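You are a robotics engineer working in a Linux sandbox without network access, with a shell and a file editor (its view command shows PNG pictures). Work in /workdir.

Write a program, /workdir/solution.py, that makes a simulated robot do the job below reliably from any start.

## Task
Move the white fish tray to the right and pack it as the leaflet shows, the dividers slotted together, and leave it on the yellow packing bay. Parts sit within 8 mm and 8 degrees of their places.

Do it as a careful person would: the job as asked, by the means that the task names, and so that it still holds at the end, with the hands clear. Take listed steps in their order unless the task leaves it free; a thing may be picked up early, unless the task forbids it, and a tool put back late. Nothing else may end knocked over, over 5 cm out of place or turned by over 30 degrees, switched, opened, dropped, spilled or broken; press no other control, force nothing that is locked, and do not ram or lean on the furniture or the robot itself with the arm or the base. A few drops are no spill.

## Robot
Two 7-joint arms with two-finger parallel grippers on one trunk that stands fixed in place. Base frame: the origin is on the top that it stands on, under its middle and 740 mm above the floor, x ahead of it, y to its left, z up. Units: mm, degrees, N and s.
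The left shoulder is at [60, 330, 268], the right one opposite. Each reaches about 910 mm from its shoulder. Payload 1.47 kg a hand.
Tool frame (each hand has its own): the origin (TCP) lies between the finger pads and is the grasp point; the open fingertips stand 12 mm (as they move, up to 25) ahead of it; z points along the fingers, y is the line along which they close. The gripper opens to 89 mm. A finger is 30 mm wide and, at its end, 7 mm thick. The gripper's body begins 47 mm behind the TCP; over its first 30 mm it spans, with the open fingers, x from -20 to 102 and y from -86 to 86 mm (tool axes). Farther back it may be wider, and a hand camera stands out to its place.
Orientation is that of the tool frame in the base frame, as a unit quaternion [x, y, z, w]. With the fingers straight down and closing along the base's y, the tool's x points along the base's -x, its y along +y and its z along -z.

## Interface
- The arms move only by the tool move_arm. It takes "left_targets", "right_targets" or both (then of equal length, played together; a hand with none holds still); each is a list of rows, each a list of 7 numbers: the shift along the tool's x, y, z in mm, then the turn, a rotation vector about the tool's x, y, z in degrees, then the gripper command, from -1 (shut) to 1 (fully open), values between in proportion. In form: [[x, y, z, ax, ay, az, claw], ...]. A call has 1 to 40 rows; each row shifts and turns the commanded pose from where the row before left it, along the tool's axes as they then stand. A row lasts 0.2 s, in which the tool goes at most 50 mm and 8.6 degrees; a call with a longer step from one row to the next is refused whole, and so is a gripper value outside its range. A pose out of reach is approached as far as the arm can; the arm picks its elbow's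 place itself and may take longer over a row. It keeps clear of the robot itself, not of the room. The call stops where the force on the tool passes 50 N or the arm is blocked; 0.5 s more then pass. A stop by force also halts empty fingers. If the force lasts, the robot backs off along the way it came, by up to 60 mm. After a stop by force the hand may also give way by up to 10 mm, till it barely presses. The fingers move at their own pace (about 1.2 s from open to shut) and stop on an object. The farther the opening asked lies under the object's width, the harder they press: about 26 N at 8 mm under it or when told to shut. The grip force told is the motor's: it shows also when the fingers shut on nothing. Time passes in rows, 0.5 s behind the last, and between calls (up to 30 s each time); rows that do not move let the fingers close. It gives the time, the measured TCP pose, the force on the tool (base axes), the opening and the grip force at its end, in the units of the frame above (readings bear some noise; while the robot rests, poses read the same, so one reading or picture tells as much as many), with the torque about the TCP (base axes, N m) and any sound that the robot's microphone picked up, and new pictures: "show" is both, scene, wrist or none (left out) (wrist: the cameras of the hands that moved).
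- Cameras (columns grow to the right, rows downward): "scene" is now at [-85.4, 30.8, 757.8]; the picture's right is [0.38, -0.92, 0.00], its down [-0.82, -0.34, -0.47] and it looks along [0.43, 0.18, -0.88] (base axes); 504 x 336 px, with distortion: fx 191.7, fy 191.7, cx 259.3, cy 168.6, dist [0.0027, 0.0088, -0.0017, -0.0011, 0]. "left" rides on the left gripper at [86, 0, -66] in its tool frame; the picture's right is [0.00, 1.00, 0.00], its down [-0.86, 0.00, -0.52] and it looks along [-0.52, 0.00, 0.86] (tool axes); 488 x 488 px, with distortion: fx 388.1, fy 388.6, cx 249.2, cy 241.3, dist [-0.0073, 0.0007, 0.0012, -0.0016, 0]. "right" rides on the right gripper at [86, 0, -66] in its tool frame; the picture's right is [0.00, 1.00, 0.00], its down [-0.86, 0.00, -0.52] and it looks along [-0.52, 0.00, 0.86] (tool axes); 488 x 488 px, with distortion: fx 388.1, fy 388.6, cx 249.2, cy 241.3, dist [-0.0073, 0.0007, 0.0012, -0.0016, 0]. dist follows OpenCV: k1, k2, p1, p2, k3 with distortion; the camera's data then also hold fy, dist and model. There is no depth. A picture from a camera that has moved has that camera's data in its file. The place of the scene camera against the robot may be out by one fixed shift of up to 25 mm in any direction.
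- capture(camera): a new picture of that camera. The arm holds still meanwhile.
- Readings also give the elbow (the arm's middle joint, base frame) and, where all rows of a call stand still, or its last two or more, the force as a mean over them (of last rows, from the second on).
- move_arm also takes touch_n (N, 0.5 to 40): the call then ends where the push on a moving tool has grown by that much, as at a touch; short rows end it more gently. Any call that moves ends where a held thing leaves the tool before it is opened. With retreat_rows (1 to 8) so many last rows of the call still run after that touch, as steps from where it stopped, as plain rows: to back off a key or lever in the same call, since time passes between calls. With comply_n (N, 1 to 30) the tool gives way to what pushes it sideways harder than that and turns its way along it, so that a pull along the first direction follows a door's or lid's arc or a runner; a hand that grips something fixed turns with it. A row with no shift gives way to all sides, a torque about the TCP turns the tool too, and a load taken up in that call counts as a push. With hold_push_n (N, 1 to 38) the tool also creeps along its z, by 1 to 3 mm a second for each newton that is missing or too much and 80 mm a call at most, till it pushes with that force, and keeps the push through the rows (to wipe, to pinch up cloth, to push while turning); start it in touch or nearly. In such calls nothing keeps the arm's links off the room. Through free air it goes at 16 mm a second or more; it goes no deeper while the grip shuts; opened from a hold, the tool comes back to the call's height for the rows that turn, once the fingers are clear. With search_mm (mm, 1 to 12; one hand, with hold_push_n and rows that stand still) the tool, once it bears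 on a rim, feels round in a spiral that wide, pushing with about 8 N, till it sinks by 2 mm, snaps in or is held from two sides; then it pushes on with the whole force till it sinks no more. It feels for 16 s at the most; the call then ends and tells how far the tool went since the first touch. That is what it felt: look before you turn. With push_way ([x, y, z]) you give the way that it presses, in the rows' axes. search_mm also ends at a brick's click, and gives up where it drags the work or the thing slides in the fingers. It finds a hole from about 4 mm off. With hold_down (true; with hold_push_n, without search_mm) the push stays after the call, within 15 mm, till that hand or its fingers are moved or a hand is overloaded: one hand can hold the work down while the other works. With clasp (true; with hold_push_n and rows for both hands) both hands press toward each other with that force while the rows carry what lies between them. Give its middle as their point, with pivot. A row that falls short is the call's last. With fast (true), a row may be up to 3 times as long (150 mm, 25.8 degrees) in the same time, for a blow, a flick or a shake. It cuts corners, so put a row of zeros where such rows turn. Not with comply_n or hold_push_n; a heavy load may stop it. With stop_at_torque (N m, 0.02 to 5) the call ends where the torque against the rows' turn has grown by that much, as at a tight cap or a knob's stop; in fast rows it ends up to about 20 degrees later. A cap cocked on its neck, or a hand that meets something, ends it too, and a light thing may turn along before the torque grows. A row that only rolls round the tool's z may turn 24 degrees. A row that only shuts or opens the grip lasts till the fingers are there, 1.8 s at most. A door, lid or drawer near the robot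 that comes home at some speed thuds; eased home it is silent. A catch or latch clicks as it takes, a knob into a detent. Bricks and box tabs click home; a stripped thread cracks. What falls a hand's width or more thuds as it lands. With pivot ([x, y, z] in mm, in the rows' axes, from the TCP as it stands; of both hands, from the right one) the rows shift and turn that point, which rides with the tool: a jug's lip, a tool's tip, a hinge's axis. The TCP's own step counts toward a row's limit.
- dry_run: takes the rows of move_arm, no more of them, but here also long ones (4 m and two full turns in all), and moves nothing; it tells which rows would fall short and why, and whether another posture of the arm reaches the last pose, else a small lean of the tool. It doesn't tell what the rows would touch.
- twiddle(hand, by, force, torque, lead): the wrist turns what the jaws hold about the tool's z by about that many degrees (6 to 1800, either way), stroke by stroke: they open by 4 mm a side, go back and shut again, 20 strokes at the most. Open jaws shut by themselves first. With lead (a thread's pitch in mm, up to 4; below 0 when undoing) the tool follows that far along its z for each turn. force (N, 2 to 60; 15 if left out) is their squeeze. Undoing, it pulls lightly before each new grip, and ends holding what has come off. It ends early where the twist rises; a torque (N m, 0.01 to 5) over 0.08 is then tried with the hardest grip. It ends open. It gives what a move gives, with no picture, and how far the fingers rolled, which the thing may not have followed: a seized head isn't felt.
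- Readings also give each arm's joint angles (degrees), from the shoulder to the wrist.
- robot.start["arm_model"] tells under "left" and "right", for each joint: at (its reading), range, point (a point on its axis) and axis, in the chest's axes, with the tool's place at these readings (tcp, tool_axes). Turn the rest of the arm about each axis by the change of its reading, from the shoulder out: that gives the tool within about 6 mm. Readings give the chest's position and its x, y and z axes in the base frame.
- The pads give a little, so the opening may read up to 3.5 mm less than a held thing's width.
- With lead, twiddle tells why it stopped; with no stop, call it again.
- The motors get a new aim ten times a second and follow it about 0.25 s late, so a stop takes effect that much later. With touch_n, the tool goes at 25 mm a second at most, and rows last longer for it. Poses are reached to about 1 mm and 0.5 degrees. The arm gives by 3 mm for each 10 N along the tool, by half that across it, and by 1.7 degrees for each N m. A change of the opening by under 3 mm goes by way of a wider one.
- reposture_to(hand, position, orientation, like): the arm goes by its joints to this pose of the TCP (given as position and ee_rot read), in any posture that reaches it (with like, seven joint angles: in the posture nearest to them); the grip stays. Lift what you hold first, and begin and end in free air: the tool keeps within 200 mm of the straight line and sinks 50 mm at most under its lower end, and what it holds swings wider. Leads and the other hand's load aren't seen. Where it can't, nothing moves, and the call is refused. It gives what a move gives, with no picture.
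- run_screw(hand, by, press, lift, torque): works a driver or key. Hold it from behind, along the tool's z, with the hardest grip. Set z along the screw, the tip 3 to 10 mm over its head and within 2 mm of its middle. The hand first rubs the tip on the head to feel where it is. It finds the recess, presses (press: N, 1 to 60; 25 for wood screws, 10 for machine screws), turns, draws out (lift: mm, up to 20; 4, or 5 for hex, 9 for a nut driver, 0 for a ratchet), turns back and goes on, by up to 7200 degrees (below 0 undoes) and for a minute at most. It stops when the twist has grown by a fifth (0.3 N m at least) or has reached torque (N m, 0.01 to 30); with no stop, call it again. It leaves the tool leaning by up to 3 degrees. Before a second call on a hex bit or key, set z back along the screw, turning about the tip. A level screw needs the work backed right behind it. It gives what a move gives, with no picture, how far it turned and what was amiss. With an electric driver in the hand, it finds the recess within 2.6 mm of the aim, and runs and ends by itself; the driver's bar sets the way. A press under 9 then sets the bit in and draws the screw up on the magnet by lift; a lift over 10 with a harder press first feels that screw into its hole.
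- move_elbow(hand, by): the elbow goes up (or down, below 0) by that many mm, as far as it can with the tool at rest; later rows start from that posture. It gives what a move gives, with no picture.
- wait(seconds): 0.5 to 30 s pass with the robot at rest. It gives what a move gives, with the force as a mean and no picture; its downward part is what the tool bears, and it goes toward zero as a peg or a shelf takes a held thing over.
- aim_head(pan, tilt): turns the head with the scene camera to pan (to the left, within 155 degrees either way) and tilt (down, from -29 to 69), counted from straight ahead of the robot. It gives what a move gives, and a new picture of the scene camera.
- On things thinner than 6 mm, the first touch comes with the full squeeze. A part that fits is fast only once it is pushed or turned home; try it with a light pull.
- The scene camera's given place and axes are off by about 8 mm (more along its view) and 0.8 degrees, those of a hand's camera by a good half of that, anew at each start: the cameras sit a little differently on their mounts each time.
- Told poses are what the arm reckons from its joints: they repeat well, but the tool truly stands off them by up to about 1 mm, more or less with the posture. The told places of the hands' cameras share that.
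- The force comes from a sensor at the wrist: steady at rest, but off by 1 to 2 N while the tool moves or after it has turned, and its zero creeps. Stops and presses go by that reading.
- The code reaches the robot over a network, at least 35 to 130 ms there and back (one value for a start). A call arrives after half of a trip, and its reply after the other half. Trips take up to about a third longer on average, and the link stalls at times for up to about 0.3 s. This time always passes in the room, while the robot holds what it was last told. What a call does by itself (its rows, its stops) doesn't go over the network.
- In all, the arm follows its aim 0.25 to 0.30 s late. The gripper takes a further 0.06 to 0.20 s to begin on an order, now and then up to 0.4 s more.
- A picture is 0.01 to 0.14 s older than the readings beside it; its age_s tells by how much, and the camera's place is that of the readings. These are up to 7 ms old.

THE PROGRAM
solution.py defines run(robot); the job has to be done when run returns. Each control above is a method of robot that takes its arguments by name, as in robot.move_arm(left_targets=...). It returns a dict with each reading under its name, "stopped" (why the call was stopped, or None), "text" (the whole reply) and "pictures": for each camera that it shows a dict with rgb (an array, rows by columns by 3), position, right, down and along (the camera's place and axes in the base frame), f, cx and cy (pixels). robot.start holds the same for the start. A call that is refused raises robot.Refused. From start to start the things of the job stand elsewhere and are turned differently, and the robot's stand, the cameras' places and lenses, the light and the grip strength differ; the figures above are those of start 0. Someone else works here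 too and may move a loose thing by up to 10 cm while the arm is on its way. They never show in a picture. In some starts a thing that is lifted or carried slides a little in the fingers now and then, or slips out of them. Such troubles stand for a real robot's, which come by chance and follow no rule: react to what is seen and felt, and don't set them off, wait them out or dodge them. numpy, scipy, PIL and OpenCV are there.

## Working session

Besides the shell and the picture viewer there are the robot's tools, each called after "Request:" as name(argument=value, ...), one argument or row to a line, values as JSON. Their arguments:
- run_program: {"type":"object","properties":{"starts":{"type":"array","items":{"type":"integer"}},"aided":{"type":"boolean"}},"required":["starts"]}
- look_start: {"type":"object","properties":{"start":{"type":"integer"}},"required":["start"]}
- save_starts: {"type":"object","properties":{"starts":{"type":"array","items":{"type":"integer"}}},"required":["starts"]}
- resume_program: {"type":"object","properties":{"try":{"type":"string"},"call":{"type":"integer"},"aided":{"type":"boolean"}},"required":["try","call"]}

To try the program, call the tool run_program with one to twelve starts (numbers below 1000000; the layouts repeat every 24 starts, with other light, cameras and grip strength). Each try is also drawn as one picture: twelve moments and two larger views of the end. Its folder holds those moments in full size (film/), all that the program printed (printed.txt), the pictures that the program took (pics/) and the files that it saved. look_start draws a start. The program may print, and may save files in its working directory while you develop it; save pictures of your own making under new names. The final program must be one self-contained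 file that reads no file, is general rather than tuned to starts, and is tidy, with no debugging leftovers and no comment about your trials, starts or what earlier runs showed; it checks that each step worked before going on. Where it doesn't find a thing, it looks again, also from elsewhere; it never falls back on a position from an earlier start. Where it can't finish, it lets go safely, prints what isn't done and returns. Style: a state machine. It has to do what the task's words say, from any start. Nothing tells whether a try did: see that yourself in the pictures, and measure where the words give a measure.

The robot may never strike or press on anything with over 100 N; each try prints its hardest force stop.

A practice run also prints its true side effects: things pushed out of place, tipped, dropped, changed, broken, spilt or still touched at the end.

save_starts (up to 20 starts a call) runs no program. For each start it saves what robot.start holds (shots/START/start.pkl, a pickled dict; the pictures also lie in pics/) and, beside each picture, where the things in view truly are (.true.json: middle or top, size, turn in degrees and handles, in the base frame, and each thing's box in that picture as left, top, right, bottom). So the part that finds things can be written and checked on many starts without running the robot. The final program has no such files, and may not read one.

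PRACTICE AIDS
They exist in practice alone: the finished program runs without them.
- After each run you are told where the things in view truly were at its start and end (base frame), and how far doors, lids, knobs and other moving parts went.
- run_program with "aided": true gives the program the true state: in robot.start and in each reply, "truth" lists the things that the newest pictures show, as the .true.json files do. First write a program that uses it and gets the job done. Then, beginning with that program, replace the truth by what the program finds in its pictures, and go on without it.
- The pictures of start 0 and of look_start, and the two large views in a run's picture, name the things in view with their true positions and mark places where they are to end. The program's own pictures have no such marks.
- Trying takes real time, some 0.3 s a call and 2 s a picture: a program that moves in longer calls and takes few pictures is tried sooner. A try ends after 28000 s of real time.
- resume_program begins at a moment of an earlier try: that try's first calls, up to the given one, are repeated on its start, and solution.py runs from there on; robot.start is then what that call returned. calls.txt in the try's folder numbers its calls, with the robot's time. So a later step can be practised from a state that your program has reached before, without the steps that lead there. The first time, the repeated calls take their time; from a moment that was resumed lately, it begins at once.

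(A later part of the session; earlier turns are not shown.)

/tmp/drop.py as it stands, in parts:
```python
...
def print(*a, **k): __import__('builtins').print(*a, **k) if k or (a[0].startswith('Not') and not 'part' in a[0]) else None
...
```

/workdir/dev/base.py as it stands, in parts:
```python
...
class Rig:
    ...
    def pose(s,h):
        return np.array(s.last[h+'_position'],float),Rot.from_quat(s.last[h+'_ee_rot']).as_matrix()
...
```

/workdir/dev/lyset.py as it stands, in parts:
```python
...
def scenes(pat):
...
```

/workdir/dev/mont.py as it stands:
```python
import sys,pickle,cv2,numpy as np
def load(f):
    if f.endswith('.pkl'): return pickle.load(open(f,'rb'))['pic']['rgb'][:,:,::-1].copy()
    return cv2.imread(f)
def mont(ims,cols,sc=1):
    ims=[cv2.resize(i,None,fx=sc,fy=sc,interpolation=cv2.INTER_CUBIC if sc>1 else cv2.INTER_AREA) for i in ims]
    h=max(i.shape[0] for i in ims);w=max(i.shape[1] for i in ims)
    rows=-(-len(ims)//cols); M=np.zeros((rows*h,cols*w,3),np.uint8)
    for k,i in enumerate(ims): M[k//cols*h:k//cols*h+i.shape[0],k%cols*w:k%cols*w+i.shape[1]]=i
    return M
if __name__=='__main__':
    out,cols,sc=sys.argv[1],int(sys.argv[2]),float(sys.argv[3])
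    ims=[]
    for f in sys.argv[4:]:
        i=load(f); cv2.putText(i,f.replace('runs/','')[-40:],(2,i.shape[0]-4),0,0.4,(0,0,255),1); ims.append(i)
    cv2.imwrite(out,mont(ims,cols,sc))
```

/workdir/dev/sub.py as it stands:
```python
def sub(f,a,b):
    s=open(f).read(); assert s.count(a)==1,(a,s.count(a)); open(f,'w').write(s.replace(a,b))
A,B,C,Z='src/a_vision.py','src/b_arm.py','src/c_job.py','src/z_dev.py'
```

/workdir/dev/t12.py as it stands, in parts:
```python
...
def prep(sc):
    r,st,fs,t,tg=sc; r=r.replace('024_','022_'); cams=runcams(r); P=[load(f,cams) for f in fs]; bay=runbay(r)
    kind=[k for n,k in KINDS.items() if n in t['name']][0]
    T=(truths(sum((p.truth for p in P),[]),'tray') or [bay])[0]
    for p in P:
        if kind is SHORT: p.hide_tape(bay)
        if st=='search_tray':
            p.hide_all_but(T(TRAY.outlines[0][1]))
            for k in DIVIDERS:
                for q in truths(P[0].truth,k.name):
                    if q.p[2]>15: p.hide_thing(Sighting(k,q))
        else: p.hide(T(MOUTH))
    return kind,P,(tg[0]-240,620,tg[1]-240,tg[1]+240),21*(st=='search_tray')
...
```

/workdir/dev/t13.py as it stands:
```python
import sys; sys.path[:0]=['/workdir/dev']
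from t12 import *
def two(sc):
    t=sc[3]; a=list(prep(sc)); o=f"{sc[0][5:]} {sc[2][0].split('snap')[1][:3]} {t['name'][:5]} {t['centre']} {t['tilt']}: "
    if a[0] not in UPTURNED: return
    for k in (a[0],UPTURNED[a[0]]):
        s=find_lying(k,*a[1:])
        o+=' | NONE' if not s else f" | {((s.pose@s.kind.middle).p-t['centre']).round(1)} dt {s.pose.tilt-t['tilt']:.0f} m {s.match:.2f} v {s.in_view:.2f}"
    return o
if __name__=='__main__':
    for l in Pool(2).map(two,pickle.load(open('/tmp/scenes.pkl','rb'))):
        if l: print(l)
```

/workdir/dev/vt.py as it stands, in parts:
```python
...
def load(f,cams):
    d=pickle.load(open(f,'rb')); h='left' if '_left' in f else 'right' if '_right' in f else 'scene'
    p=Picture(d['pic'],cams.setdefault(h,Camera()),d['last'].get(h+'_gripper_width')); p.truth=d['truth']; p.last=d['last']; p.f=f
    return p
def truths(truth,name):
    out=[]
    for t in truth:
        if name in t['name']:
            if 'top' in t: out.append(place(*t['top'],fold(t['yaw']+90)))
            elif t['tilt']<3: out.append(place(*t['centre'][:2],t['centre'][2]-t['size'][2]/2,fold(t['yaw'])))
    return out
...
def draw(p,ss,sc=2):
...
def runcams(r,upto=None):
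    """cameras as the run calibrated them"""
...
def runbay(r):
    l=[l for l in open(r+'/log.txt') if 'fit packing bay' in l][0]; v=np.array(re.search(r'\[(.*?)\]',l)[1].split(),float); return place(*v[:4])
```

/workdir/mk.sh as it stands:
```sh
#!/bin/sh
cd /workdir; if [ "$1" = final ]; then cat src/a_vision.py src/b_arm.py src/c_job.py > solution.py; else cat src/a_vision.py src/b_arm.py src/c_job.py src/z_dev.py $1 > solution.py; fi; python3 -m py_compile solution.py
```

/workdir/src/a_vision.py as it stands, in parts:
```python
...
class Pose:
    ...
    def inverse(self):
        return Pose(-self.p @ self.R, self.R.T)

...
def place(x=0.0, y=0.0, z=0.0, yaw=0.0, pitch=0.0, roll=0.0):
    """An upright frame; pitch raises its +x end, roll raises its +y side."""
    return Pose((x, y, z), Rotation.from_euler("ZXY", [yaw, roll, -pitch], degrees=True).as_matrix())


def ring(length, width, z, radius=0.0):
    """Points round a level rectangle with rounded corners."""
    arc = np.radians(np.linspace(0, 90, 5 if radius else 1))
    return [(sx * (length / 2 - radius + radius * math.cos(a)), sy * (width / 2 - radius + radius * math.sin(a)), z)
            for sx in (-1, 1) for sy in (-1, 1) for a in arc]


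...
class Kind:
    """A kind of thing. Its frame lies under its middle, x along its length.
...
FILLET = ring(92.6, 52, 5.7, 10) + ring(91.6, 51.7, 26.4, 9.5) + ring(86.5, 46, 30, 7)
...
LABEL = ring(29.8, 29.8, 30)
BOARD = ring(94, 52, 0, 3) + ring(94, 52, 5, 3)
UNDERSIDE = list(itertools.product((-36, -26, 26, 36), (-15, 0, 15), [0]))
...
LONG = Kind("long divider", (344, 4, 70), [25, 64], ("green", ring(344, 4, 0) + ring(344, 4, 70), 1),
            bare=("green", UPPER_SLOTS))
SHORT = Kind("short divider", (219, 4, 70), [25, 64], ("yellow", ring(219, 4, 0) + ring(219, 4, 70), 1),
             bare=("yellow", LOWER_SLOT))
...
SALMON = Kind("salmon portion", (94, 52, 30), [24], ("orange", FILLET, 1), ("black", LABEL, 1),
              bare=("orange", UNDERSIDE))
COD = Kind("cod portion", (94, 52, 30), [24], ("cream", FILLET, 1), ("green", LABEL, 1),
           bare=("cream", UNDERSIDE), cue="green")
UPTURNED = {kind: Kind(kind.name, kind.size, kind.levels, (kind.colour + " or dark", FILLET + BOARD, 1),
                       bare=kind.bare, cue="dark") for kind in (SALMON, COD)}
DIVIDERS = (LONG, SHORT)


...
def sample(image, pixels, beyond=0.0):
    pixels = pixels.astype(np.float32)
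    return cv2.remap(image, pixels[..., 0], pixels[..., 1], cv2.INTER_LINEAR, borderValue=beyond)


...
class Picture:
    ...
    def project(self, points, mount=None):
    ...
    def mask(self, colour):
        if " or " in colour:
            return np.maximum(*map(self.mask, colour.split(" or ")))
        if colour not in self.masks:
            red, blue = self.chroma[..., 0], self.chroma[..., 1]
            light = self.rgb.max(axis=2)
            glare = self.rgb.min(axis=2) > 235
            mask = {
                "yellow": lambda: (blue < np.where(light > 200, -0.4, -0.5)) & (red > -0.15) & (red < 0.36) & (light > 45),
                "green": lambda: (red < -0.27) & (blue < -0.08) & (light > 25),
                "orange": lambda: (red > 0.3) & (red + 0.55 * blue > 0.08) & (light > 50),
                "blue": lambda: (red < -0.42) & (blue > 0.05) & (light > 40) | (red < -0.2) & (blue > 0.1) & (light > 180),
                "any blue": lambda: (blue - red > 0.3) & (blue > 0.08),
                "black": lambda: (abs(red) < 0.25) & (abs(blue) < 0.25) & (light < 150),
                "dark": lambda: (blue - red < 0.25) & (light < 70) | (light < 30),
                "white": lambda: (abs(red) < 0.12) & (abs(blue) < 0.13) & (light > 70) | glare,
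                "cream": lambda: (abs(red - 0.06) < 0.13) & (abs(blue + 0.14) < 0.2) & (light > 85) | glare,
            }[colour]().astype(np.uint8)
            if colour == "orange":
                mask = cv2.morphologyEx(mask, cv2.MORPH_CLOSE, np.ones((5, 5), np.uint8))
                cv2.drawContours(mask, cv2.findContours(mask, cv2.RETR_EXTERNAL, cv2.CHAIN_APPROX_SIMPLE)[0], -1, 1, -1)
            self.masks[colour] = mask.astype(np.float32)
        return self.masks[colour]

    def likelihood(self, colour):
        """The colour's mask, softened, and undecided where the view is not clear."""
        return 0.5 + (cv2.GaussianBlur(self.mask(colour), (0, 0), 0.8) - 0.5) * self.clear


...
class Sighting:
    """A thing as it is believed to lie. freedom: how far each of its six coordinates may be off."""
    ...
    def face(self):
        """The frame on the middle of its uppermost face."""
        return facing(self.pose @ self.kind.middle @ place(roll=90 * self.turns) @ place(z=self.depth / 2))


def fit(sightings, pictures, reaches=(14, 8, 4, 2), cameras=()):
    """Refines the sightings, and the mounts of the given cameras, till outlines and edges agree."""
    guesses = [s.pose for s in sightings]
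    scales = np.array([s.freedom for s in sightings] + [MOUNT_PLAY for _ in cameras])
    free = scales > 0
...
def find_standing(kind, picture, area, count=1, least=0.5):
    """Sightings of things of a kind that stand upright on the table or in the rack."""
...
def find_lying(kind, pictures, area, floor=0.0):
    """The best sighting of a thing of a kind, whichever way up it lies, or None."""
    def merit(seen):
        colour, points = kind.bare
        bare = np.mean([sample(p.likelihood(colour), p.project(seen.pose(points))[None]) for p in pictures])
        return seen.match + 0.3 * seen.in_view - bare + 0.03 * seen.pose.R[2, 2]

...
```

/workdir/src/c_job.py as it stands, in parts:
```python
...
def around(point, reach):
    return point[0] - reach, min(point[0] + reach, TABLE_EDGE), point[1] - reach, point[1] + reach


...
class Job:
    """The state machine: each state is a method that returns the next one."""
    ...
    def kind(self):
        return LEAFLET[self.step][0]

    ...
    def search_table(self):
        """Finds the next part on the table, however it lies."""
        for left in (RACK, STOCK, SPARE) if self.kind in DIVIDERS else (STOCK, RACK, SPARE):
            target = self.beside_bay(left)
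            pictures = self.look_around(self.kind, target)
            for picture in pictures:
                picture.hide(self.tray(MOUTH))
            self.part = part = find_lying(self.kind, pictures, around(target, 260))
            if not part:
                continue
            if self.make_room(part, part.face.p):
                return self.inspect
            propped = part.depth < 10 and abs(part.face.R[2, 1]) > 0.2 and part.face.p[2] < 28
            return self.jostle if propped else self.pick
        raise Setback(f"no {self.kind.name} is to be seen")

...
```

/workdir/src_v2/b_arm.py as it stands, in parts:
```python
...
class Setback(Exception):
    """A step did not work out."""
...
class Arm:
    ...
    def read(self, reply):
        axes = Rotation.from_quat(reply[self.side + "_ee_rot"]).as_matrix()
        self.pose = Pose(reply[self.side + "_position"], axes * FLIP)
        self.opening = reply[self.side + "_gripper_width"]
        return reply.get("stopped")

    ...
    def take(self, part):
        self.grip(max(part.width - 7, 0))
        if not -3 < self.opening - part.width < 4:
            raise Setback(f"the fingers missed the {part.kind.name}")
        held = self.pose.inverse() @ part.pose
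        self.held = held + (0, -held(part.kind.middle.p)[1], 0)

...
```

View /tmp/m.png

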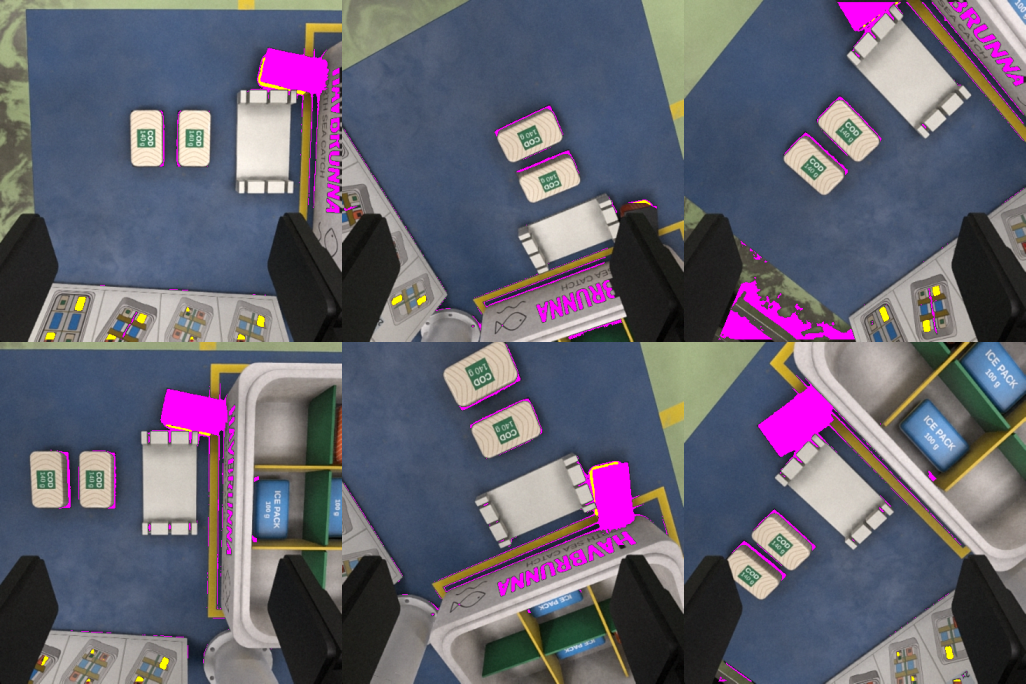

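```bash
cd /workdir && cat > /tmp/w.py <<'E'
import sys; sys.path[:0]=['/workdir/dev']
from t12 import *
import a_vision
for sc in pickle.load(open('/tmp/scenes.pkl','rb')):
    if sc[2][0].split('snap')[1][:3]==sys.argv[1]: break
k,P,area,fl=prep(sc); k=UPTURNED[k]; print(P[0].camera.mount,area)
S=[]
_a=a_vision.align;_f=a_vision.fit
def al(s,*a,**kw):
    p=s.pose.p.copy(); s=_a(s,*a,**kw); print('al',p,(s.pose@k.middle).p,round(s.pose.yaw),round(s.pose.tilt),round(s.cover,2)); return s
def fi(*a,**kw):
    s=_f(*a,**kw); print('   fit',(s.pose@k.middle).p,round(s.pose.tilt),round(s.match,2),round(s.in_view,2)); S.append(s); return s
a_vision.align=al;a_vision.fit=fi
find_lying(k,P,area,fl)
s=max(S,key=lambda s:s.match)
cv2.imwrite('/tmp/m.png',mont([draw(p,[s],3)[max(0,int(c[1]*3)-180):,max(0,int(c[0]*3)-180):][:360,:360] for p in P for c in [p.project(np.array(sc[3]['centre']))]],3,1))
E
python3 /tmp/w.py 140 | head -24
```

```text
[3.78 5.67 2.18 0.22 0.57 0.18] (np.float64(101.12481165243594), 620, np.float64(215.975791059769), np.float64(695.975791059769))
al [405.12 409.98  15.  ] [494.39 419.7   44.29] 75 22 0.99
   fit [497.1  419.62  34.6 ] 17 0.43 1.0
   fit [496.24 419.4   29.96] 159 0.46 1.0
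al [405.12 424.98  30.  ] [493.45 419.58  48.48] 75 136 0.98
   fit [497.57 418.2   30.95] 146 0.41 1.0
   fit [495.97 420.39  33.41] 35 0.44 1.0
al [388.36 622.35  15.  ] [399.25 740.4   52.92] 178 41 0.5
al [386.33 607.49  30.  ] [437.54 724.32  91.36] 175 80 0.5
al [405.12 409.98  15.  ] [494.39 419.7   44.29] 75 22 0.99
   fit [497.1  419.62  34.6 ] 17 0.43 1.0
   fit [496.24 419.4   29.96] 159 0.46 1.0
al [405.12 424.98  30.  ] [493.45 419.58  48.48] 75 136 0.98
   fit [497.57 418.2   30.95] 146 0.41 1.0
   fit [495.97 420.39  33.41] 35 0.44 1.0
al [405.12 409.98  15.  ] [492.53 417.93  50.55] 80 22 0.99
   fit [497.07 419.    34.3 ] 21 0.45 1.0
   fit [494.78 417.46  33.67] 155 0.47 1.0
al [390.12 409.98  30.  ] [492.98 417.15  49.77] 79 136 0.98
   fit [495.25 414.43  35.65] 143 0.34 1.0
   fit [492.03 416.03  41.92] 35 0.4 1.0
al [388.36 622.35  15.  ] [399.25 740.4   52.92] 178 41 0.5
al [386.33 607.49  30.  ] [437.54 724.32  91.36] 175 80 0.5
al [388.36 622.35  15.  ] [456.8  754.2   81.24] -107 27 0.5
```

View /tmp/m.png

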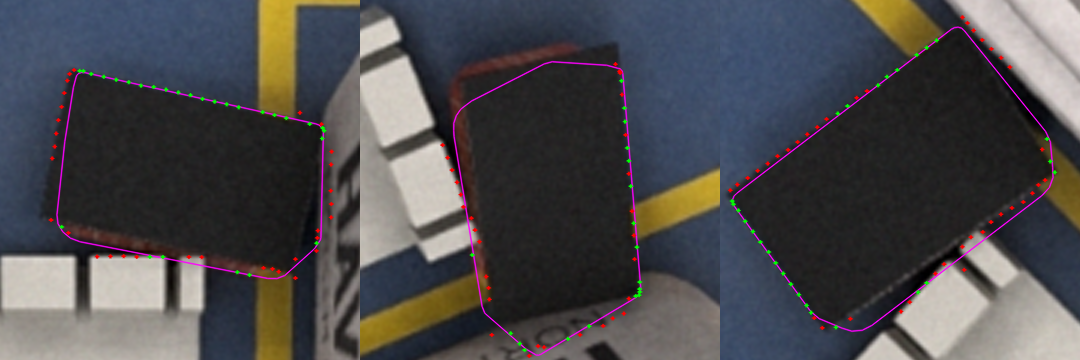

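```bash
cd /workdir && cat > /tmp/w2.py <<'E'
import sys; sys.path[:0]=['/workdir/dev']
from t12 import *
for sc in pickle.load(open('/tmp/scenes.pkl','rb')):
    if sc[2][0].split('snap')[1][:3]=='140': break
print(sc[3])
k,P,area,fl=prep(sc)
for p in P:
  for z in (28,):
    xs=np.arange(450,550,.25);ys=np.arange(355,480,.25)
    G=np.stack(np.meshgrid(xs,ys,[z],indexing='ij'),-1)[:,:,0]
    m=(sample(p.mask('dark'),p.project(G))>.5).astype(np.uint8); m=cv2.morphologyEx(m,cv2.MORPH_OPEN,np.ones((60,60)))
    print(cv2.minAreaRect(G[m>0][:,:2].astype(np.float32)))
E
python3 /tmp/w2.py; grep -m3 mount runs/022_start8/log.txt runs/026_start8/log.txt; sed -n 40,60p dev/vt.py
```

```text
{'name': 'salmon portion', 'centre': [500.0, 418.0, 15.0], 'size': [98.0, 56.0, 30.0], 'yaw': -102.0, 'tilt': 180, 'foot_top_z': [0.0, 30.0]}
((497.7605285644531, 415.13916015625), (106.985107421875, 60.15696716308594), 79.34419250488281)
((496.57513427734375, 415.6763000488281), (107.5046615600586, 62.29288101196289), 80.12523651123047)
((497.3651123046875, 415.7359619140625), (106.20356750488281, 62.36825942993164), 81.11934661865234)
runs/022_start8/log.txt:      mount [3.78, 5.67, 2.18, 0.22, 0.57, 0.18]
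runs/022_start8/log.txt:      mount [-3.34, -4.32, -0.74, -0.27, 0.3, 0.26]
runs/022_start8/log.txt:      mount [-3.25, -4.34, -0.66, -0.28, 0.28, 0.23]
runs/026_start8/log.txt:      mount [3.65, 5.39, 2.26, 0.18, 0.58, 0.21]
runs/026_start8/log.txt:      mount [-1.89, -4.54, -0.72, -0.3, 0.11, 0.35]
runs/026_start8/log.txt:      mount [-2.13, -4.66, -0.37, -0.36, 0.16, 0.32]
def runcams(r,upto=None):
    """cameras as the run calibrated them"""
    cams={'left':Camera(),'right':Camera()}
    ms=[np.array(eval(l.split('mount')[1])) for l in open(r+'/log.txt') if 'mount' in l]
    cams['left'].mount=ms[0]; cams['right'].mount=ms[1] if len(ms)>1 else np.zeros(6)
    for h in cams:
        fs=sorted(glob.glob(r+f'/snap*_{h}_*.pkl'))
        if fs: load(fs[0],cams)
    return cams
def runbay(r):
    l=[l for l in open(r+'/log.txt') if 'fit packing bay' in l][0]; v=np.array(re.search(r'\[(.*?)\]',l)[1].split(),float); return place(*v[:4])
```

```bash
cd /workdir && python3 - <<'E'
import sys; sys.path.insert(0,'dev')
from sub import *
sub(A,"BOARD = ring(94, 52, 0, 3) + ring(94, 52, 5, 3)","BOARD = ring(98, 56, 0) + ring(98, 56, 5)")
sub(A,"Kind(kind.name, kind.size, kind.levels, (kind","Kind(kind.name, (98, 54, 30), kind.levels, (kind")
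E
python3 /tmp/w.py 140 | grep -v " 0.5$"| head -12;python3 dev/t13.py;  grep -h -A8 "STATE pick step [57]" runs/025*/log.txt | grep -o " w [0-9.]* 2[0-9]\." | sort | uniq -c
```

```text
[3.78 5.67 2.18 0.22 0.57 0.18] (np.float64(101.12481165243594), 620, np.float64(215.975791059769), np.float64(695.975791059769))
al [405.12 409.98  15.  ] [490.51 415.31  58.61] -75 47 0.96
   fit [493.2  413.58  52.51] 52 0.31 1.0
   fit [489.23 415.2   59.  ] 128 0.35 1.0
al [405.12 424.98  30.  ] [496.07 419.78  40.52] 72 133 0.98
   fit [498.23 418.62  30.89] 146 0.46 1.0
   fit [495.03 419.81  30.28] 52 0.42 1.0
al [405.12 409.98  15.  ] [490.51 415.31  58.61] -75 47 0.96
   fit [493.2  413.58  52.51] 52 0.31 1.0
   fit [489.23 415.2   59.  ] 128 0.35 1.0
al [405.12 424.98  30.  ] [496.07 419.78  40.52] 72 133 0.98
   fit [498.23 418.62  30.89] 146 0.46 1.0
022_start11 060 cod p [414.0, 436.0, 27.0] 94:  | [-84.2 276.5 -11.5] dt -93 m 0.93 v 1.00 | [-84.2 276.7 -11.4] dt -93 m 0.92 v 1.00
022_start8 058 salmo [500.0, 417.0, 15.0] 180:  | NONE | NONE
022_start8 073 salmo [500.0, 417.0, 15.0] 180:  | [-252.   128.    -1.1] dt -178 m 0.86 v 1.00 | [-251.1  128.6    0.1] dt -176 m 0.70 v 1.00
024_start8 148 salmo [500.0, 418.0, 15.0] 180:  | [ -37.8 -249.3   21. ] dt -179 m 0.88 v 0.87 | NONE
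024_start8 137 salmo [500.0, 418.0, 15.0] 180:  | NONE | NONE
024_start8 140 salmo [500.0, 418.0, 15.0] 180:  | NONE | [-4.9  0.9 11.6] dt -138 m 0.50 v 1.00
026_start4 071 cod p [406.0, 430.0, 28.0] 92:  | NONE | NONE
026_start4 076 cod p [406.0, 430.0, 28.0] 92:  | [-68.2 304.4 -13.5] dt -91 m 0.93 v 1.00 | [-68.1 304.7 -13.7] dt -90 m 0.88 v 1.00
026_start4 087 cod p [406.0, 430.0, 28.0] 92:  | NONE | NONE
      4  w 51.8 21.
      4  w 51.8 22.
      6  w 51.9 27.
      2  w 51.9 28.
      6  w 52.0 21.
     10  w 52.0 22.
      3  w 52.0 26.
     21  w 52.0 27.
     16  w 52.1 21.
      3  w 52.1 22.
```

```bash
cd /workdir && cat > /tmp/w3.py <<'E'
import sys; sys.path[:0]=['/workdir/dev']
from t12 import *
for sc in pickle.load(open('/tmp/scenes.pkl','rb')):
    if sc[2][0].split('snap')[1][:3]=='140': break
k,P,area,fl=prep(sc); k=UPTURNED[k]
s=Sighting(k,place(500,418,15,78)@place(roll=180)@k.middle.inverse())
ims=[draw(p,[s],3)[max(0,int(c[1]*3)-180):,max(0,int(c[0]*3)-180):][:360,:360] for p in P for c in [p.project(np.array(sc[3]['centre']))]]
q=min(truths(P[0].truth,'cod'),key=lambda q:q.p[1]); s=Sighting(UPTURNED[COD],q)
ims+=[draw(p,[s],3)[max(0,int(c[1]*3)-180):,max(0,int(c[0]*3)-180):][:360,:360] for p in P for c in [p.project(q.p)]]
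cv2.imwrite('/tmp/m.png',mont(ims,3,0.9))
E
python3 /tmp/w3.py
```

```text
(no output)
```

View /tmp/m.png

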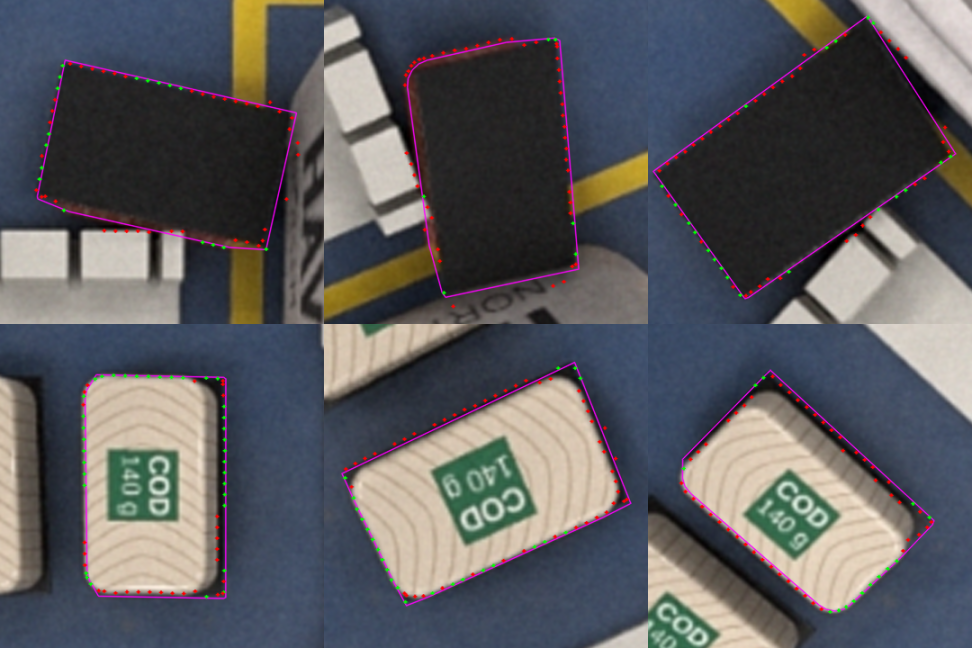

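```bash
cd /workdir && cp src_v2/*.py src/ && python3 - <<'E'
import sys; sys.path.insert(0,'dev')
from sub import *
sub(A,'DIVIDERS = (LONG, SHORT)\n','UPTURNED = Kind("upturned portion", (98, 56, 30), [30], ("dark", ring(98, 56, 30), 1))\nDIVIDERS, PORTIONS = (LONG, SHORT), (SALMON, COD)\n')
sub(A,"""                "white": lambda""","""                "dark": lambda: (blue - red < 0.25) & (light < 70),
                "white": lambda""")
open(A,'a').write('''

def find_upturned(kind, picture, area):
    """The sighting of a portion that shows only its black underside, or None."""
    found = find_standing(UPTURNED, picture, area) if kind in PORTIONS else []
    return Sighting(kind, found[0].pose @ place(z=kind.size[2], roll=180)) if found else None
''')
sub(C,"""            self.part = part = find_lying(self.kind, pictures, around(target, 260))
""","""            area = around(target, 260)
            self.part = part = find_lying(self.kind, pictures, area) or find_upturned(self.kind, pictures[0], area)
""")
sub(C,"""        raise Setback(f"no {self.kind.name} is to be seen")""","""        self.leeway = max(self.leeway, 100)
        raise Setback(f"no {self.kind.name} is to be seen, unless the tray hides it")""")
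sub(B,"if not -3 < self.opening - part.width < 4:","if not -3 < self.opening - part.width < 5:")
E
cat > dev/t13.py <<'E'
import sys; sys.path[:0]=['/workdir/dev']
from t12 import *
for sc in pickle.load(open('/tmp/scenes.pkl','rb')):
    k,P,area,fl=prep(sc); t=sc[3]
    for p in P:
        for s in find_standing(UPTURNED,p,area,least=0.2): print(sc[0],p.f[-28:],t['centre'],t['tilt'],s.pose.p,round(s.pose.yaw),round(s.match,2))
E
python3 dev/t13.py; grep -n "STATE" runs/026_start4/log.txt | sed -n 60,75p | tr '\n' ' '; tail -2 runs/022_start8/calls.txt | cut -c1-100
```

```text
runs/022_start0 nap083_left_search_table.pkl [351.0, -165.0, 5.0] 90 [281.31 179.81   0.  ] 0 0.37
runs/022_start1 nap034_left_search_table.pkl [447.0, 530.0, 28.0] 21 [201.98 606.13   0.  ] 11 0.42
runs/022_start11 nap061_left_search_table.pkl [414.0, 436.0, 27.0] 94 [382.2  452.81   0.  ] -5 0.36
runs/022_start15 nap022_left_search_table.pkl [339.0, 442.0, 19.0] 61 [475.1  609.51   0.  ] 10 0.44
runs/022_start15 nap023_left_search_table.pkl [339.0, 442.0, 19.0] 61 [446.73 403.34   0.  ] 0 0.3
runs/022_start15 nap024_left_search_table.pkl [339.0, 442.0, 19.0] 61 [221.3  601.42   0.  ] -3 0.33
runs/022_start15 nap053_left_search_table.pkl [339.0, 392.0, 2.0] 90 [317.33 274.19   0.  ] -1 0.3
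runs/022_start15 nap054_left_search_table.pkl [339.0, 392.0, 2.0] 90 [389.94 263.68   0.  ] -90 0.31
runs/022_start15 nap055_left_search_table.pkl [339.0, 392.0, 2.0] 90 [367.31 284.68   0.  ] 0 0.35
runs/022_start15 nap069_left_search_table.pkl [342.0, -36.0, 2.0] 90 [365.83 140.97   0.  ] 0 0.35
runs/022_start15 nap071_left_search_table.pkl [342.0, -36.0, 2.0] 90 [249.32 179.9    0.  ] 0 0.3
runs/022_start3 nap033_left_search_table.pkl [438.0, 436.0, 25.0] 35 [201.92 618.69   0.  ] -6 0.55
runs/022_start5 nap038_left_search_table.pkl [293.0, 437.0, 27.0] 90 [513.42 625.26   0.  ] 3 0.49
runs/022_start8 snap059_left_search_tray.pkl [500.0, 417.0, 15.0] 180 [364.83 294.51   0.  ] 0 0.35
runs/022_start8 nap073_left_search_table.pkl [500.0, 417.0, 15.0] 180 [499.21 419.04   0.  ] 78 0.76
runs/022_start8 nap074_left_search_table.pkl [500.0, 417.0, 15.0] 180 [259.48 558.76   0.  ] 13 0.45
runs/024_start8 nap137_left_search_table.pkl [500.0, 418.0, 15.0] 180 [498.97 419.62   0.  ] 78 0.73
runs/024_start8 nap140_left_search_table.pkl [500.0, 418.0, 15.0] 180 [499.58 418.9    0.  ] 78 0.83
runs/024_start8 nap141_left_search_table.pkl [500.0, 418.0, 15.0] 180 [499.25 419.62   0.  ] 78 0.64
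runs/024_start8 nap142_left_search_table.pkl [500.0, 418.0, 15.0] 180 [499.23 418.88   0.  ] 78 0.76
runs/026_start1 nap033_left_search_table.pkl [451.0, 543.0, 28.0] 19 [202.47 605.79   0.  ] 11 0.46
runs/026_start4 snap072_left_search_tray.pkl [406.0, 430.0, 28.0] 92 [187.07 322.33   0.  ] 88 0.29
runs/026_start4 nap076_left_search_table.pkl [406.0, 430.0, 28.0] 92 [380.63 456.1    0.  ] 0 0.23
runs/026_start4 nap077_left_search_table.pkl [406.0, 430.0, 28.0] 92 [375.54 444.94   0.  ] -1 0.36
runs/026_start4 nap087_left_search_table.pkl [406.0, 430.0, 28.0] 92 [456.1  381.62   0.  ] -1 0.24
runs/026_start4 nap088_left_search_table.pkl [406.0, 430.0, 28.0] 92 [371.55 455.05   0.  ] 0 0.23
639:STATE search_table step 8 cpu 28 663:STATE recover step 8 cpu 35 665:STATE inspect step 8 cpu 35 682:STATE find_part step 8 cpu 35 683:STATE search_table step 8 cpu 35 707:STATE recover step 8 cpu 43 709:STATE inspect step 8 cpu 43 726:STATE find_part step 8 cpu 43 727:STATE search_table step 8 cpu 43 751:STATE recover step 8 cpu 51 753:STATE inspect step 8 cpu 51 770:STATE find_part step 8 cpu 51 771:STATE search_table step 8 cpu 51 795:STATE recover step 8 cpu 57 797:STATE inspect step 8 cpu 57 814:STATE find_part step 8 cpu 58 288 513.6 s capture
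289 513.8 s capture
```

```bash
cd /workdir && sed -i 's/found = find_standing(UPTURNED, picture, area) if/found = find_standing(UPTURNED, picture, area, least=0.6) if/' src/a_vision.py && cat > dev/mkres.py <<'E'
"""usage: mkres.py run  -> a build that knows that run's bay and camera mount"""
import sys,os; sys.path[:0]=['/workdir/dev']
from vt import *
r='runs/'+sys.argv[1]; b=runbay(r); c=runcams(r)
open('/tmp/res.py','w').write(f'''
def find_bay(self):
    self.bay = place(*{b.p.tolist()}, {b.yaw}); self.left.camera.mount = np.array({c["left"].mount.tolist()}); self.left.camera.cast = np.array({c["left"].cast.tolist()})
    self.tray = self.berth
    return self.inspect
Job.find_bay = find_bay
''')
os.system('./mk.sh /tmp/res.py')
E
python3 dev/mkres.py 026_start4; sed -n 636,641p runs/026_start4/log.txt | cut -c1-80
```

```text
      fit cod portion [458.8 332.   21.   -0.1  -0.    0. ] step [ 0.1 -0.1  0. 
      fit cod portion [213.2 216.6  21.   -0.9  -0.    0. ] step [-11.6  -3.7   
STATE find_part step 8 cpu 28
STATE search_table step 8 cpu 28
  #296 repo l 0  526.6 [336.5 663.6 381.3   0.1  26.1   0.1] F [ 0.4  0.2 -0.1] 
  #297 snap084_left_search_table.pkl
```

Request:
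resume_program(
  try="026_start4",
  call=295,
  aided=true,
)

```text
start 4: the program ran to its end; ended at 1592 s after 541 calls; force stops 0; side effects: none; picture: runs/027_start4/film.png
truly, at the start (base frame, mm): yellow packing bay top [315.0, 275.0, 0.0], turned 90.0 degrees; white fish tray middle [335.0, 68.0, 55.0], turned 178.0 degrees; long divider middle [341.0, 452.0, 35.0], turned -179.0 degrees; short divider middle [335.0, 505.0, 41.0], turned -180.0 degrees; short divider middle [335.0, 539.0, 41.0], turned -180.0 degrees; salmon portion middle [460.0, 605.0, 15.0], turned 177.0 degrees; cod portion middle [339.0, 735.0, 15.0], turned -167.0 degrees; small ice pack middle [481.0, 724.0, 12.0], turned 159.0 degrees; salmon portion middle [191.0, 609.0, 15.0], turned -179.0 degrees; cod portion middle [325.0, 625.0, 15.0], turned -177.0 degrees; small ice pack middle [195.0, 719.0, 12.0], turned -160.0 degrees; leaflet middle [2.0, 664.0, 133.0], turned 97.0 degrees
truly, at the end (base frame, mm): yellow packing bay top [315.0, 275.0, 0.0], turned 90.0 degrees; white fish tray middle [345.0, 173.0, 55.0], turned 180.0 degrees; long divider middle [344.0, 171.0, 56.0], turned 179.0 degrees; short divider middle [402.0, 169.0, 56.0], turned -90.0 degrees; short divider middle [285.0, 172.0, 56.0], turned -90.0 degrees; salmon portion middle [463.0, 120.0, 36.0], turned -179.0 degrees; cod portion middle [460.0, 233.0, 36.0], turned -179.0 degrees; small ice pack middle [348.0, 229.0, 33.0], turned -179.0 degrees; salmon portion middle [229.0, 230.0, 36.0], turned 180.0 degrees; cod portion middle [406.0, 429.0, 27.0], turned 180.0 degrees; small ice pack middle [345.0, 121.0, 33.0], turned -178.0 degrees
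search_table: no cod portion is to be seen, unless the tray hides it
search_table: no cod portion is to be seen, unless the tray hides it
search_table: no cod portion is to be seen, unless the tray hides it
search_table: no cod portion is to be seen, unless the tray hides it
search_table: no cod portion is to be seen, unless the tray hides it
search_table: no cod portion is to be seen, unless the tray hides it
search_table: no cod portion is to be seen, unless the tray hides it
search_table: no cod portion is to be seen, unless the tray hides it
search_table: no cod portion is to be seen, unless the tray hides it
search_table: no cod portion is to be seen, unless the tray hides it
search_table: no cod portion is to be seen, unless the tray hides it
search_table: no cod portion is to be seen, unless the tray hides it
search_table: no cod portion is to be seen, unless the tray hides it
search_table: no cod portion is to be seen, unless the tray hides it
search_table: no cod portion is to be seen, unless the tray hides it
Not done: the tray is not on the packing bay
Not done: part 9 (cod portion) is not in its place
```

```bash
cd /workdir && python3 dev/mont.py /tmp/m.png 3 0.7 $(ls runs/027_start4/snap*search_table.pkl | tail -6 | head -3)
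```

```text
(no output)
```

View /tmp/m.png

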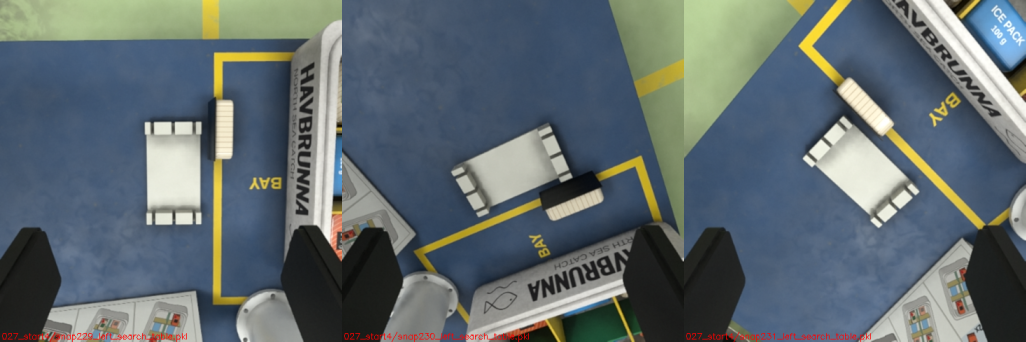

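```bash
cd /workdir && sed -i "s/r=r.replace('024_','022_');/r=r.replace('024_','022_').replace('027_','026_');/" dev/t12.py && cat > /tmp/w.py <<'E'
import sys; sys.path[:0]=['/workdir/dev']
from t12 import *
import a_vision
_f=a_vision.fit
def fi(*a,**kw):
    s=_f(*a,**kw); bare=[sample(p.likelihood(k.colour), p.project(s.pose(k.bare))[None]).mean() for p in P]
    if s.match>0.2: print('   fit',(s.pose@k.middle).p.round(),round(s.pose.tilt),s.pose.R[1,2].round(1),round(s.match,2),round(s.in_view,2),round(s.cover,2),np.array(bare))
    return s
a_vision.fit=fi
F=sorted(glob.glob('runs/027_start4/snap*search_table.pkl'))
for fs,y in ((F[-9:-6],665),(F[-6:-3],505),(F[-3:],-65),(F[3:6],505)):
    sc=('runs/027_start4','search_table',fs,{'name':'cod'},(340,y)); print(y)
    k,P,area,fl=prep(sc); find_lying(k,P,area,fl)
E
python3 /tmp/w.py
```

```text
665
505
-65
   fit [377.  46.  90.] 68 0.9 0.22 0.85 0.0 [0.39 0.48 0.38]
   fit [376.  52.  92.] 112 -0.9 0.22 0.89 0.0 [0.   0.67 0.36]
505
```

```bash
cd /workdir && cat > /tmp/w.py <<'E'
import sys; sys.path[:0]=['/workdir/dev']
from t12 import *
import a_vision
_f=a_vision.fit; _m=Picture.mask
def mk(s,c):
    if ' or ' in c: return np.maximum(*map(s.mask,c.split(' or ')))
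    return _m(s,c)
Picture.mask=mk
def fi(*a,**kw):
    c=a[0][0].pose@k.middle
    s=_f(*a,**kw); bare=[sample(p.likelihood(k.colour), p.project(s.pose(k.bare))[None]).mean() for p in P]
    if s.match>0.35: out.append((round(s.match,2),str((s.pose@k.middle).p.round()),round(s.pose.tilt),float(s.pose.R[1,2].round(1)),round(float(np.mean(bare)),2),str(c.p.round()),round(c.tilt)))
    return s
a_vision.fit=fi
F=sorted(glob.glob('runs/027_start4/snap*search_table.pkl'));G=sorted(glob.glob('runs/024_start8/snap*search_table.pkl'));H=sorted(glob.glob('runs/026_start8/snap*search_table.pkl'))
for fs,y,n in ((F[-9:-6],665,'cod'),(F[-6:-3],505,'cod'),(F[-3:],-65,'cod'),(F[3:6],505,'cod'),(G[3:6],455,'salmon'),(H[-3:],455,'salmon')):
    sc=(fs[0].rsplit('/',1)[0],'search_table',fs,{'name':n},(380,y)); print(y,n); out=[]
    k,P,area,fl=prep(sc); u=Kind(k.name,(98,54,30),k.levels,(k.colour+' or dark',FILLET+ring(98,56,0)+ring(98,56,5),1),bare=UNDERSIDE,cue='dark'); find_lying(u,P,area,fl)
    for o in sorted(set(out))[::-1][:4]: print('   ',*o)
E
python3 /tmp/w.py
```

```text
665 cod
505 cod
    0.41 [374. 305.  83.] 85 1.0 0.91 [371. 306.  92.] 66
    0.41 [371. 305.  83.] 85 1.0 0.94 [371. 306.  92.] 65
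    0.38 [370. 314.  91.] 64 0.9 0.78 [371. 313.  99.] 61
    0.36 [369. 311.  93.] 11 0.2 0.66 [372. 306.  92.] 8
-65 cod
    0.44 [353.  53.  65.] 116 0.9 0.81 [349.  47.  80.] 126
    0.43 [460.  52.  65.] 115 0.9 0.98 [456.  46.  81.] 128
    0.42 [395.  53.  65.] 116 0.9 0.87 [394.  47.  80.] 126
    0.42 [348.  50.  62.] 67 -0.9 0.82 [349.  47.  80.] 54
505 cod
455 salmon
    0.55 [496. 418.  22.] 167 -0.0 0.0 [496. 419.  39.] 163
    0.53 [497. 418.  21.] 167 -0.1 0.0 [495. 419.  39.] 162
    0.5 [499. 420.  30.] 19 0.1 0.0 [495. 419.  39.] 18
    0.5 [499. 420.  30.] 17 0.1 0.0 [496. 419.  39.] 17
455 salmon
```

```bash
cd /workdir && python3 - <<'E'
import sys; sys.path.insert(0,'dev')
from sub import *
s=open(A).read(); s=s[:s.index('def find_upturned')]+'''def find_toppled(kind, pictures, area):
    """The sighting of a portion that rests upside down or on its side, its label out of view, or None."""
    on_side = Kind(kind.name, (94, 24, 56), [50], (kind.colour, place(y=18, z=28, roll=90)(FILLET), 1))
    poses = [seen.pose @ place(z=30, roll=180) for seen in find_standing(UPTURNED, pictures[0], area, 1, 0.6)]
    poses += [seen.pose @ place(z=28, roll=roll) @ place(z=-18)
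              for seen in find_standing(on_side, pictures[0], area, 3, 0.6) for roll in (90, -90)]
    return min((Sighting(kind, pose) for pose in poses), key=lambda seen: seen.doubt(pictures), default=None)
'''
open(A,'w').write(s)
sub(A,"""    def merit(seen):
        bare = np.mean([sample(p.likelihood(kind.colour), p.project(seen.pose(kind.bare))[None]) for p in pictures])
        return seen.match + 0.3 * seen.in_view - bare + 0.03 * seen.pose.R[2, 2]
""","""    def merit(seen):
        return seen.match + 0.3 * seen.in_view - seen.doubt(pictures) + 0.03 * seen.pose.R[2, 2]
""")
sub(A,"""@ place(z=self.depth / 2))
""","""@ place(z=self.depth / 2))

    def doubt(self, pictures):
        \"\"\"How much of its colour shows where it should be bare.\"\"\"
        points = self.pose(self.kind.bare)
        return np.mean([sample(p.likelihood(self.kind.colour), p.project(points)[None]) for p in pictures])
""")
sub(C,"""            self.part = part = find_lying(self.kind, pictures, area) or find_upturned(self.kind, pictures[0], area)
            if not part:
                continue
""","""            self.part = part = find_lying(self.kind, pictures, area)
            if not part and self.kind in PORTIONS:
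                self.part = part = find_toppled(self.kind, pictures, area)
            if not part:
                continue
""")
E
cat > /tmp/w.py <<'E'
import sys; sys.path[:0]=['/workdir/dev']
from t12 import *
import a_vision
_f=a_vision.fit
def fi(*a,**kw):
    s=_f(*a,**kw)
    if s.match>0.4: print('   fit',s.kind.name,s.pose.p.round(),round(s.match,2),round(s.in_view,2))
    return s
a_vision.fit=fi
F=sorted(glob.glob('runs/027_start4/snap*search_table.pkl'));G=sorted(glob.glob('runs/024_start8/snap*search_table.pkl'));H=sorted(glob.glob('runs/026_start8/snap*search_table.pkl'))
for fs,y,n in ((F[-9:-6],665,'cod'),(F[-6:-3],505,'cod'),(F[-3:],-65,'cod'),(F[3:6],505,'cod'),(G[3:6],455,'salmon'),(H[:3],615,'salmon'),(H[3:6],455,'salmon')):
    sc=(fs[0].rsplit('/',1)[0],'search_table',fs,{'name':n},(380,y)); print(y,n); out=[]
    k,P,area,fl=prep(sc); s=find_toppled(k,P,area)
    if s: print('  =>',(s.pose@k.middle).p,s.pose.R[:,2])
E
python3 /tmp/w.py
```

```text
665 cod
   fit upturned portion [406. 454.   0.] 0.42 1.0
   fit cod portion [406. 425.   0.] 0.52 1.0
   fit cod portion [405. 507.   0.] 0.44 1.0
   fit cod portion [271. 507.   0.] 0.46 0.89
505 cod
   fit cod portion [406. 424.   0.] 0.63 1.0
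   fit cod portion [320. 265.   0.] 0.42 1.0
  => [405.62 427.4   28.  ] [-0. -1.  0.]
-65 cod
   fit cod portion [551. 127.   0.] 0.47 0.68
   fit cod portion [343.  64.   0.] 0.52 1.0
505 cod
   fit cod portion [551. 315.   0.] 0.48 0.67
   fit cod portion [405. 502.   0.] 0.48 1.0
   fit cod portion [269. 502.   0.] 0.47 1.0
455 salmon
   fit upturned portion [500. 419.   0.] 0.85 1.0
  => [499.53 418.91  15.  ] [ 0. -0. -1.]
615 salmon
   fit salmon portion [551. 400.   0.] 0.94 1.0
   fit salmon portion [208. 466.   0.] 0.57 0.58
  => [551.69 403.31  28.  ] [-0.08 -1.    0.  ]
455 salmon
   fit salmon portion [552. 400.   0.] 0.86 1.0
   fit salmon portion [234. 502.   0.] 0.41 1.0
   fit salmon portion [208. 466.   0.] 0.54 0.58
  => [552.03 403.08  28.  ] [-0.07 -1.    0.  ]
```

```bash
cd /workdir && cp src/a_vision.py /tmp/a_keep.py && sed -i 's/place(y=18, z=28, roll=90)(FILLET), 1))/ring(91, 24, 50, 3), 1))/' src/a_vision.py && python3 /tmp/w.py
```

```text
665 cod
   fit upturned portion [406. 454.   0.] 0.42 1.0
   fit cod portion [406. 425.   0.] 0.87 1.0
   fit cod portion [406. 516.   0.] 0.61 1.0
   fit cod portion [269. 517.   0.] 0.44 0.88
  => [408.76 516.33  28.  ] [-1.   -0.01  0.  ]
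505 cod
   fit cod portion [405. 426.   0.] 0.68 1.0
  => [405.22 429.25  28.  ] [-0.01 -1.    0.  ]
-65 cod
505 cod
   fit cod portion [405. 506.   0.] 0.45 1.0
   fit cod portion [269. 506.   0.] 0.43 1.0
455 salmon
   fit upturned portion [500. 419.   0.] 0.85 1.0
  => [499.53 418.91  15.  ] [ 0. -0. -1.]
615 salmon
   fit salmon portion [550. 400.   0.] 0.44 1.0
   fit salmon portion [207. 466.   0.] 0.42 0.53
455 salmon
   fit salmon portion [551. 400.   0.] 0.5 1.0
```

```bash
cd /workdir && python3 - <<'E'
import sys; sys.path.insert(0,'dev')
from sub import *
s=open(A).read(); s=s[:s.index('def find_toppled')]+'''def find_toppled(kind, pictures, area):
    """The sighting of a portion that rests upside down or on its side, its label out of view, or None."""
    on_side = Kind(kind.name, (94, 24, 56), [50], (kind.colour, ring(91, 24, 50, 3), 1))
    found = find_standing(UPTURNED, pictures[0], area, 1, 0.65) or find_standing(on_side, pictures[0], area, 3, 0.65)
    if not found:
        return None
    best = max(found, key=lambda seen: seen.match)
    if best.kind is UPTURNED:
        return Sighting(kind, best.pose @ place(z=30, roll=180))
    ways = [Sighting(kind, best.pose @ place(z=28, roll=roll) @ place(z=-18)) for roll in (90, -90)]
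    return min(ways, key=lambda seen: seen.doubt(pictures))
'''
open(A,'w').write(s)
sub(C,"""        self.leeway = max(self.leeway, 100)
""","""        self.leeway = 0.0 if self.leeway else 100.0
""")
E
python3 /tmp/w.py | grep -v fit; python3 dev/mkres.py 026_start4
```

```text
665 cod
  => [405.61 427.96  28.  ] [-0. -1.  0.]
505 cod
  => [405.22 429.25  28.  ] [-0.01 -1.    0.  ]
-65 cod
505 cod
455 salmon
  => [499.53 418.91  15.  ] [ 0. -0. -1.]
615 salmon
455 salmon
```

Request:
resume_program(
  try="026_start4",
  call=295,
  aided=true,
)

```text
start 4: the program ran to its end; ended at 905 s after 198 calls; force stops 0; side effects: none; picture: runs/028_start4/film.png
truly, at the start (base frame, mm): yellow packing bay top [315.0, 275.0, 0.0], turned 90.0 degrees; white fish tray middle [335.0, 68.0, 55.0], turned 178.0 degrees; long divider middle [341.0, 452.0, 35.0], turned -179.0 degrees; short divider middle [335.0, 505.0, 41.0], turned -180.0 degrees; short divider middle [335.0, 539.0, 41.0], turned -180.0 degrees; salmon portion middle [460.0, 605.0, 15.0], turned 177.0 degrees; cod portion middle [339.0, 735.0, 15.0], turned -167.0 degrees; small ice pack middle [481.0, 724.0, 12.0], turned 159.0 degrees; salmon portion middle [191.0, 609.0, 15.0], turned -179.0 degrees; cod portion middle [325.0, 625.0, 15.0], turned -177.0 degrees; small ice pack middle [195.0, 719.0, 12.0], turned -160.0 degrees; leaflet middle [2.0, 664.0, 133.0], turned 97.0 degrees
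truly, at the end (base frame, mm): white fish tray middle [343.0, 276.0, 55.0], turned 180.0 degrees; long divider middle [342.0, 275.0, 56.0], turned 178.0 degrees; short divider middle [401.0, 273.0, 56.0], turned -90.0 degrees; short divider middle [284.0, 276.0, 56.0], turned -90.0 degrees; salmon portion middle [462.0, 222.0, 36.0], turned 180.0 degrees; cod portion middle [459.0, 336.0, 36.0], turned -179.0 degrees; small ice pack middle [343.0, 334.0, 33.0], turned -179.0 degrees; salmon portion middle [227.0, 334.0, 36.0], turned -180.0 degrees; cod portion middle [224.0, 218.0, 36.0], turned 179.0 degrees; small ice pack middle [343.0, 225.0, 33.0], turned -178.0 degrees
```

```bash
cd /workdir && python3 dev/judge.py 028 && python3 dev/mkres.py 022_start8
```

```text
028_start4 OK   tray [343.0, 276.0] 0 worst 5.5 mm 2 deg ice:6/2 | 
```

Request:
resume_program(
  try="022_start8",
  call=289,
  aided=true,
)

```text
start 8: the program ran to its end; ended at 1016 s after 262 calls; force stops 0; side effects: none; picture: runs/029_start8/film.png
truly, at the start (base frame, mm): yellow packing bay top [365.0, 225.0, 0.0], turned 90.0 degrees; white fish tray middle [262.0, -82.0, 55.0], turned -179.0 degrees; long divider middle [416.0, 398.0, 35.0], turned -173.0 degrees; short divider middle [385.0, 455.0, 41.0], turned -180.0 degrees; short divider middle [385.0, 489.0, 41.0], turned -180.0 degrees; salmon portion middle [509.0, 547.0, 15.0], turned 172.0 degrees; cod portion middle [392.0, 656.0, 15.0], turned -180.0 degrees; small ice pack middle [535.0, 642.0, 12.0], turned 169.0 degrees; salmon portion middle [249.0, 544.0, 15.0], turned -168.0 degrees; cod portion middle [391.0, 577.0, 15.0], turned 179.0 degrees; small ice pack middle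 [251.0, 631.0, 12.0], turned 179.0 degrees; leaflet middle [45.0, 617.0, 133.0], turned 85.0 degrees
truly, at the end (base frame, mm): white fish tray middle [365.0, 227.0, 55.0], turned 180.0 degrees; long divider middle [368.0, 227.0, 56.0], turned 180.0 degrees; short divider middle [427.0, 226.0, 56.0], turned -90.0 degrees; short divider middle [309.0, 227.0, 56.0], turned -90.0 degrees; salmon portion middle [248.0, 284.0, 36.0], turned -179.0 degrees; cod portion middle [248.0, 172.0, 36.0], turned -180.0 degrees; small ice pack middle [367.0, 287.0, 33.0], turned 180.0 degrees; salmon portion middle [482.0, 170.0, 36.0], turned 180.0 degrees; cod portion middle [482.0, 284.0, 36.0], turned -180.0 degrees; small ice pack middle [367.0, 175.0, 33.0], turned -179.0 degrees
pick: the fingers have no room beside the salmon portion
```

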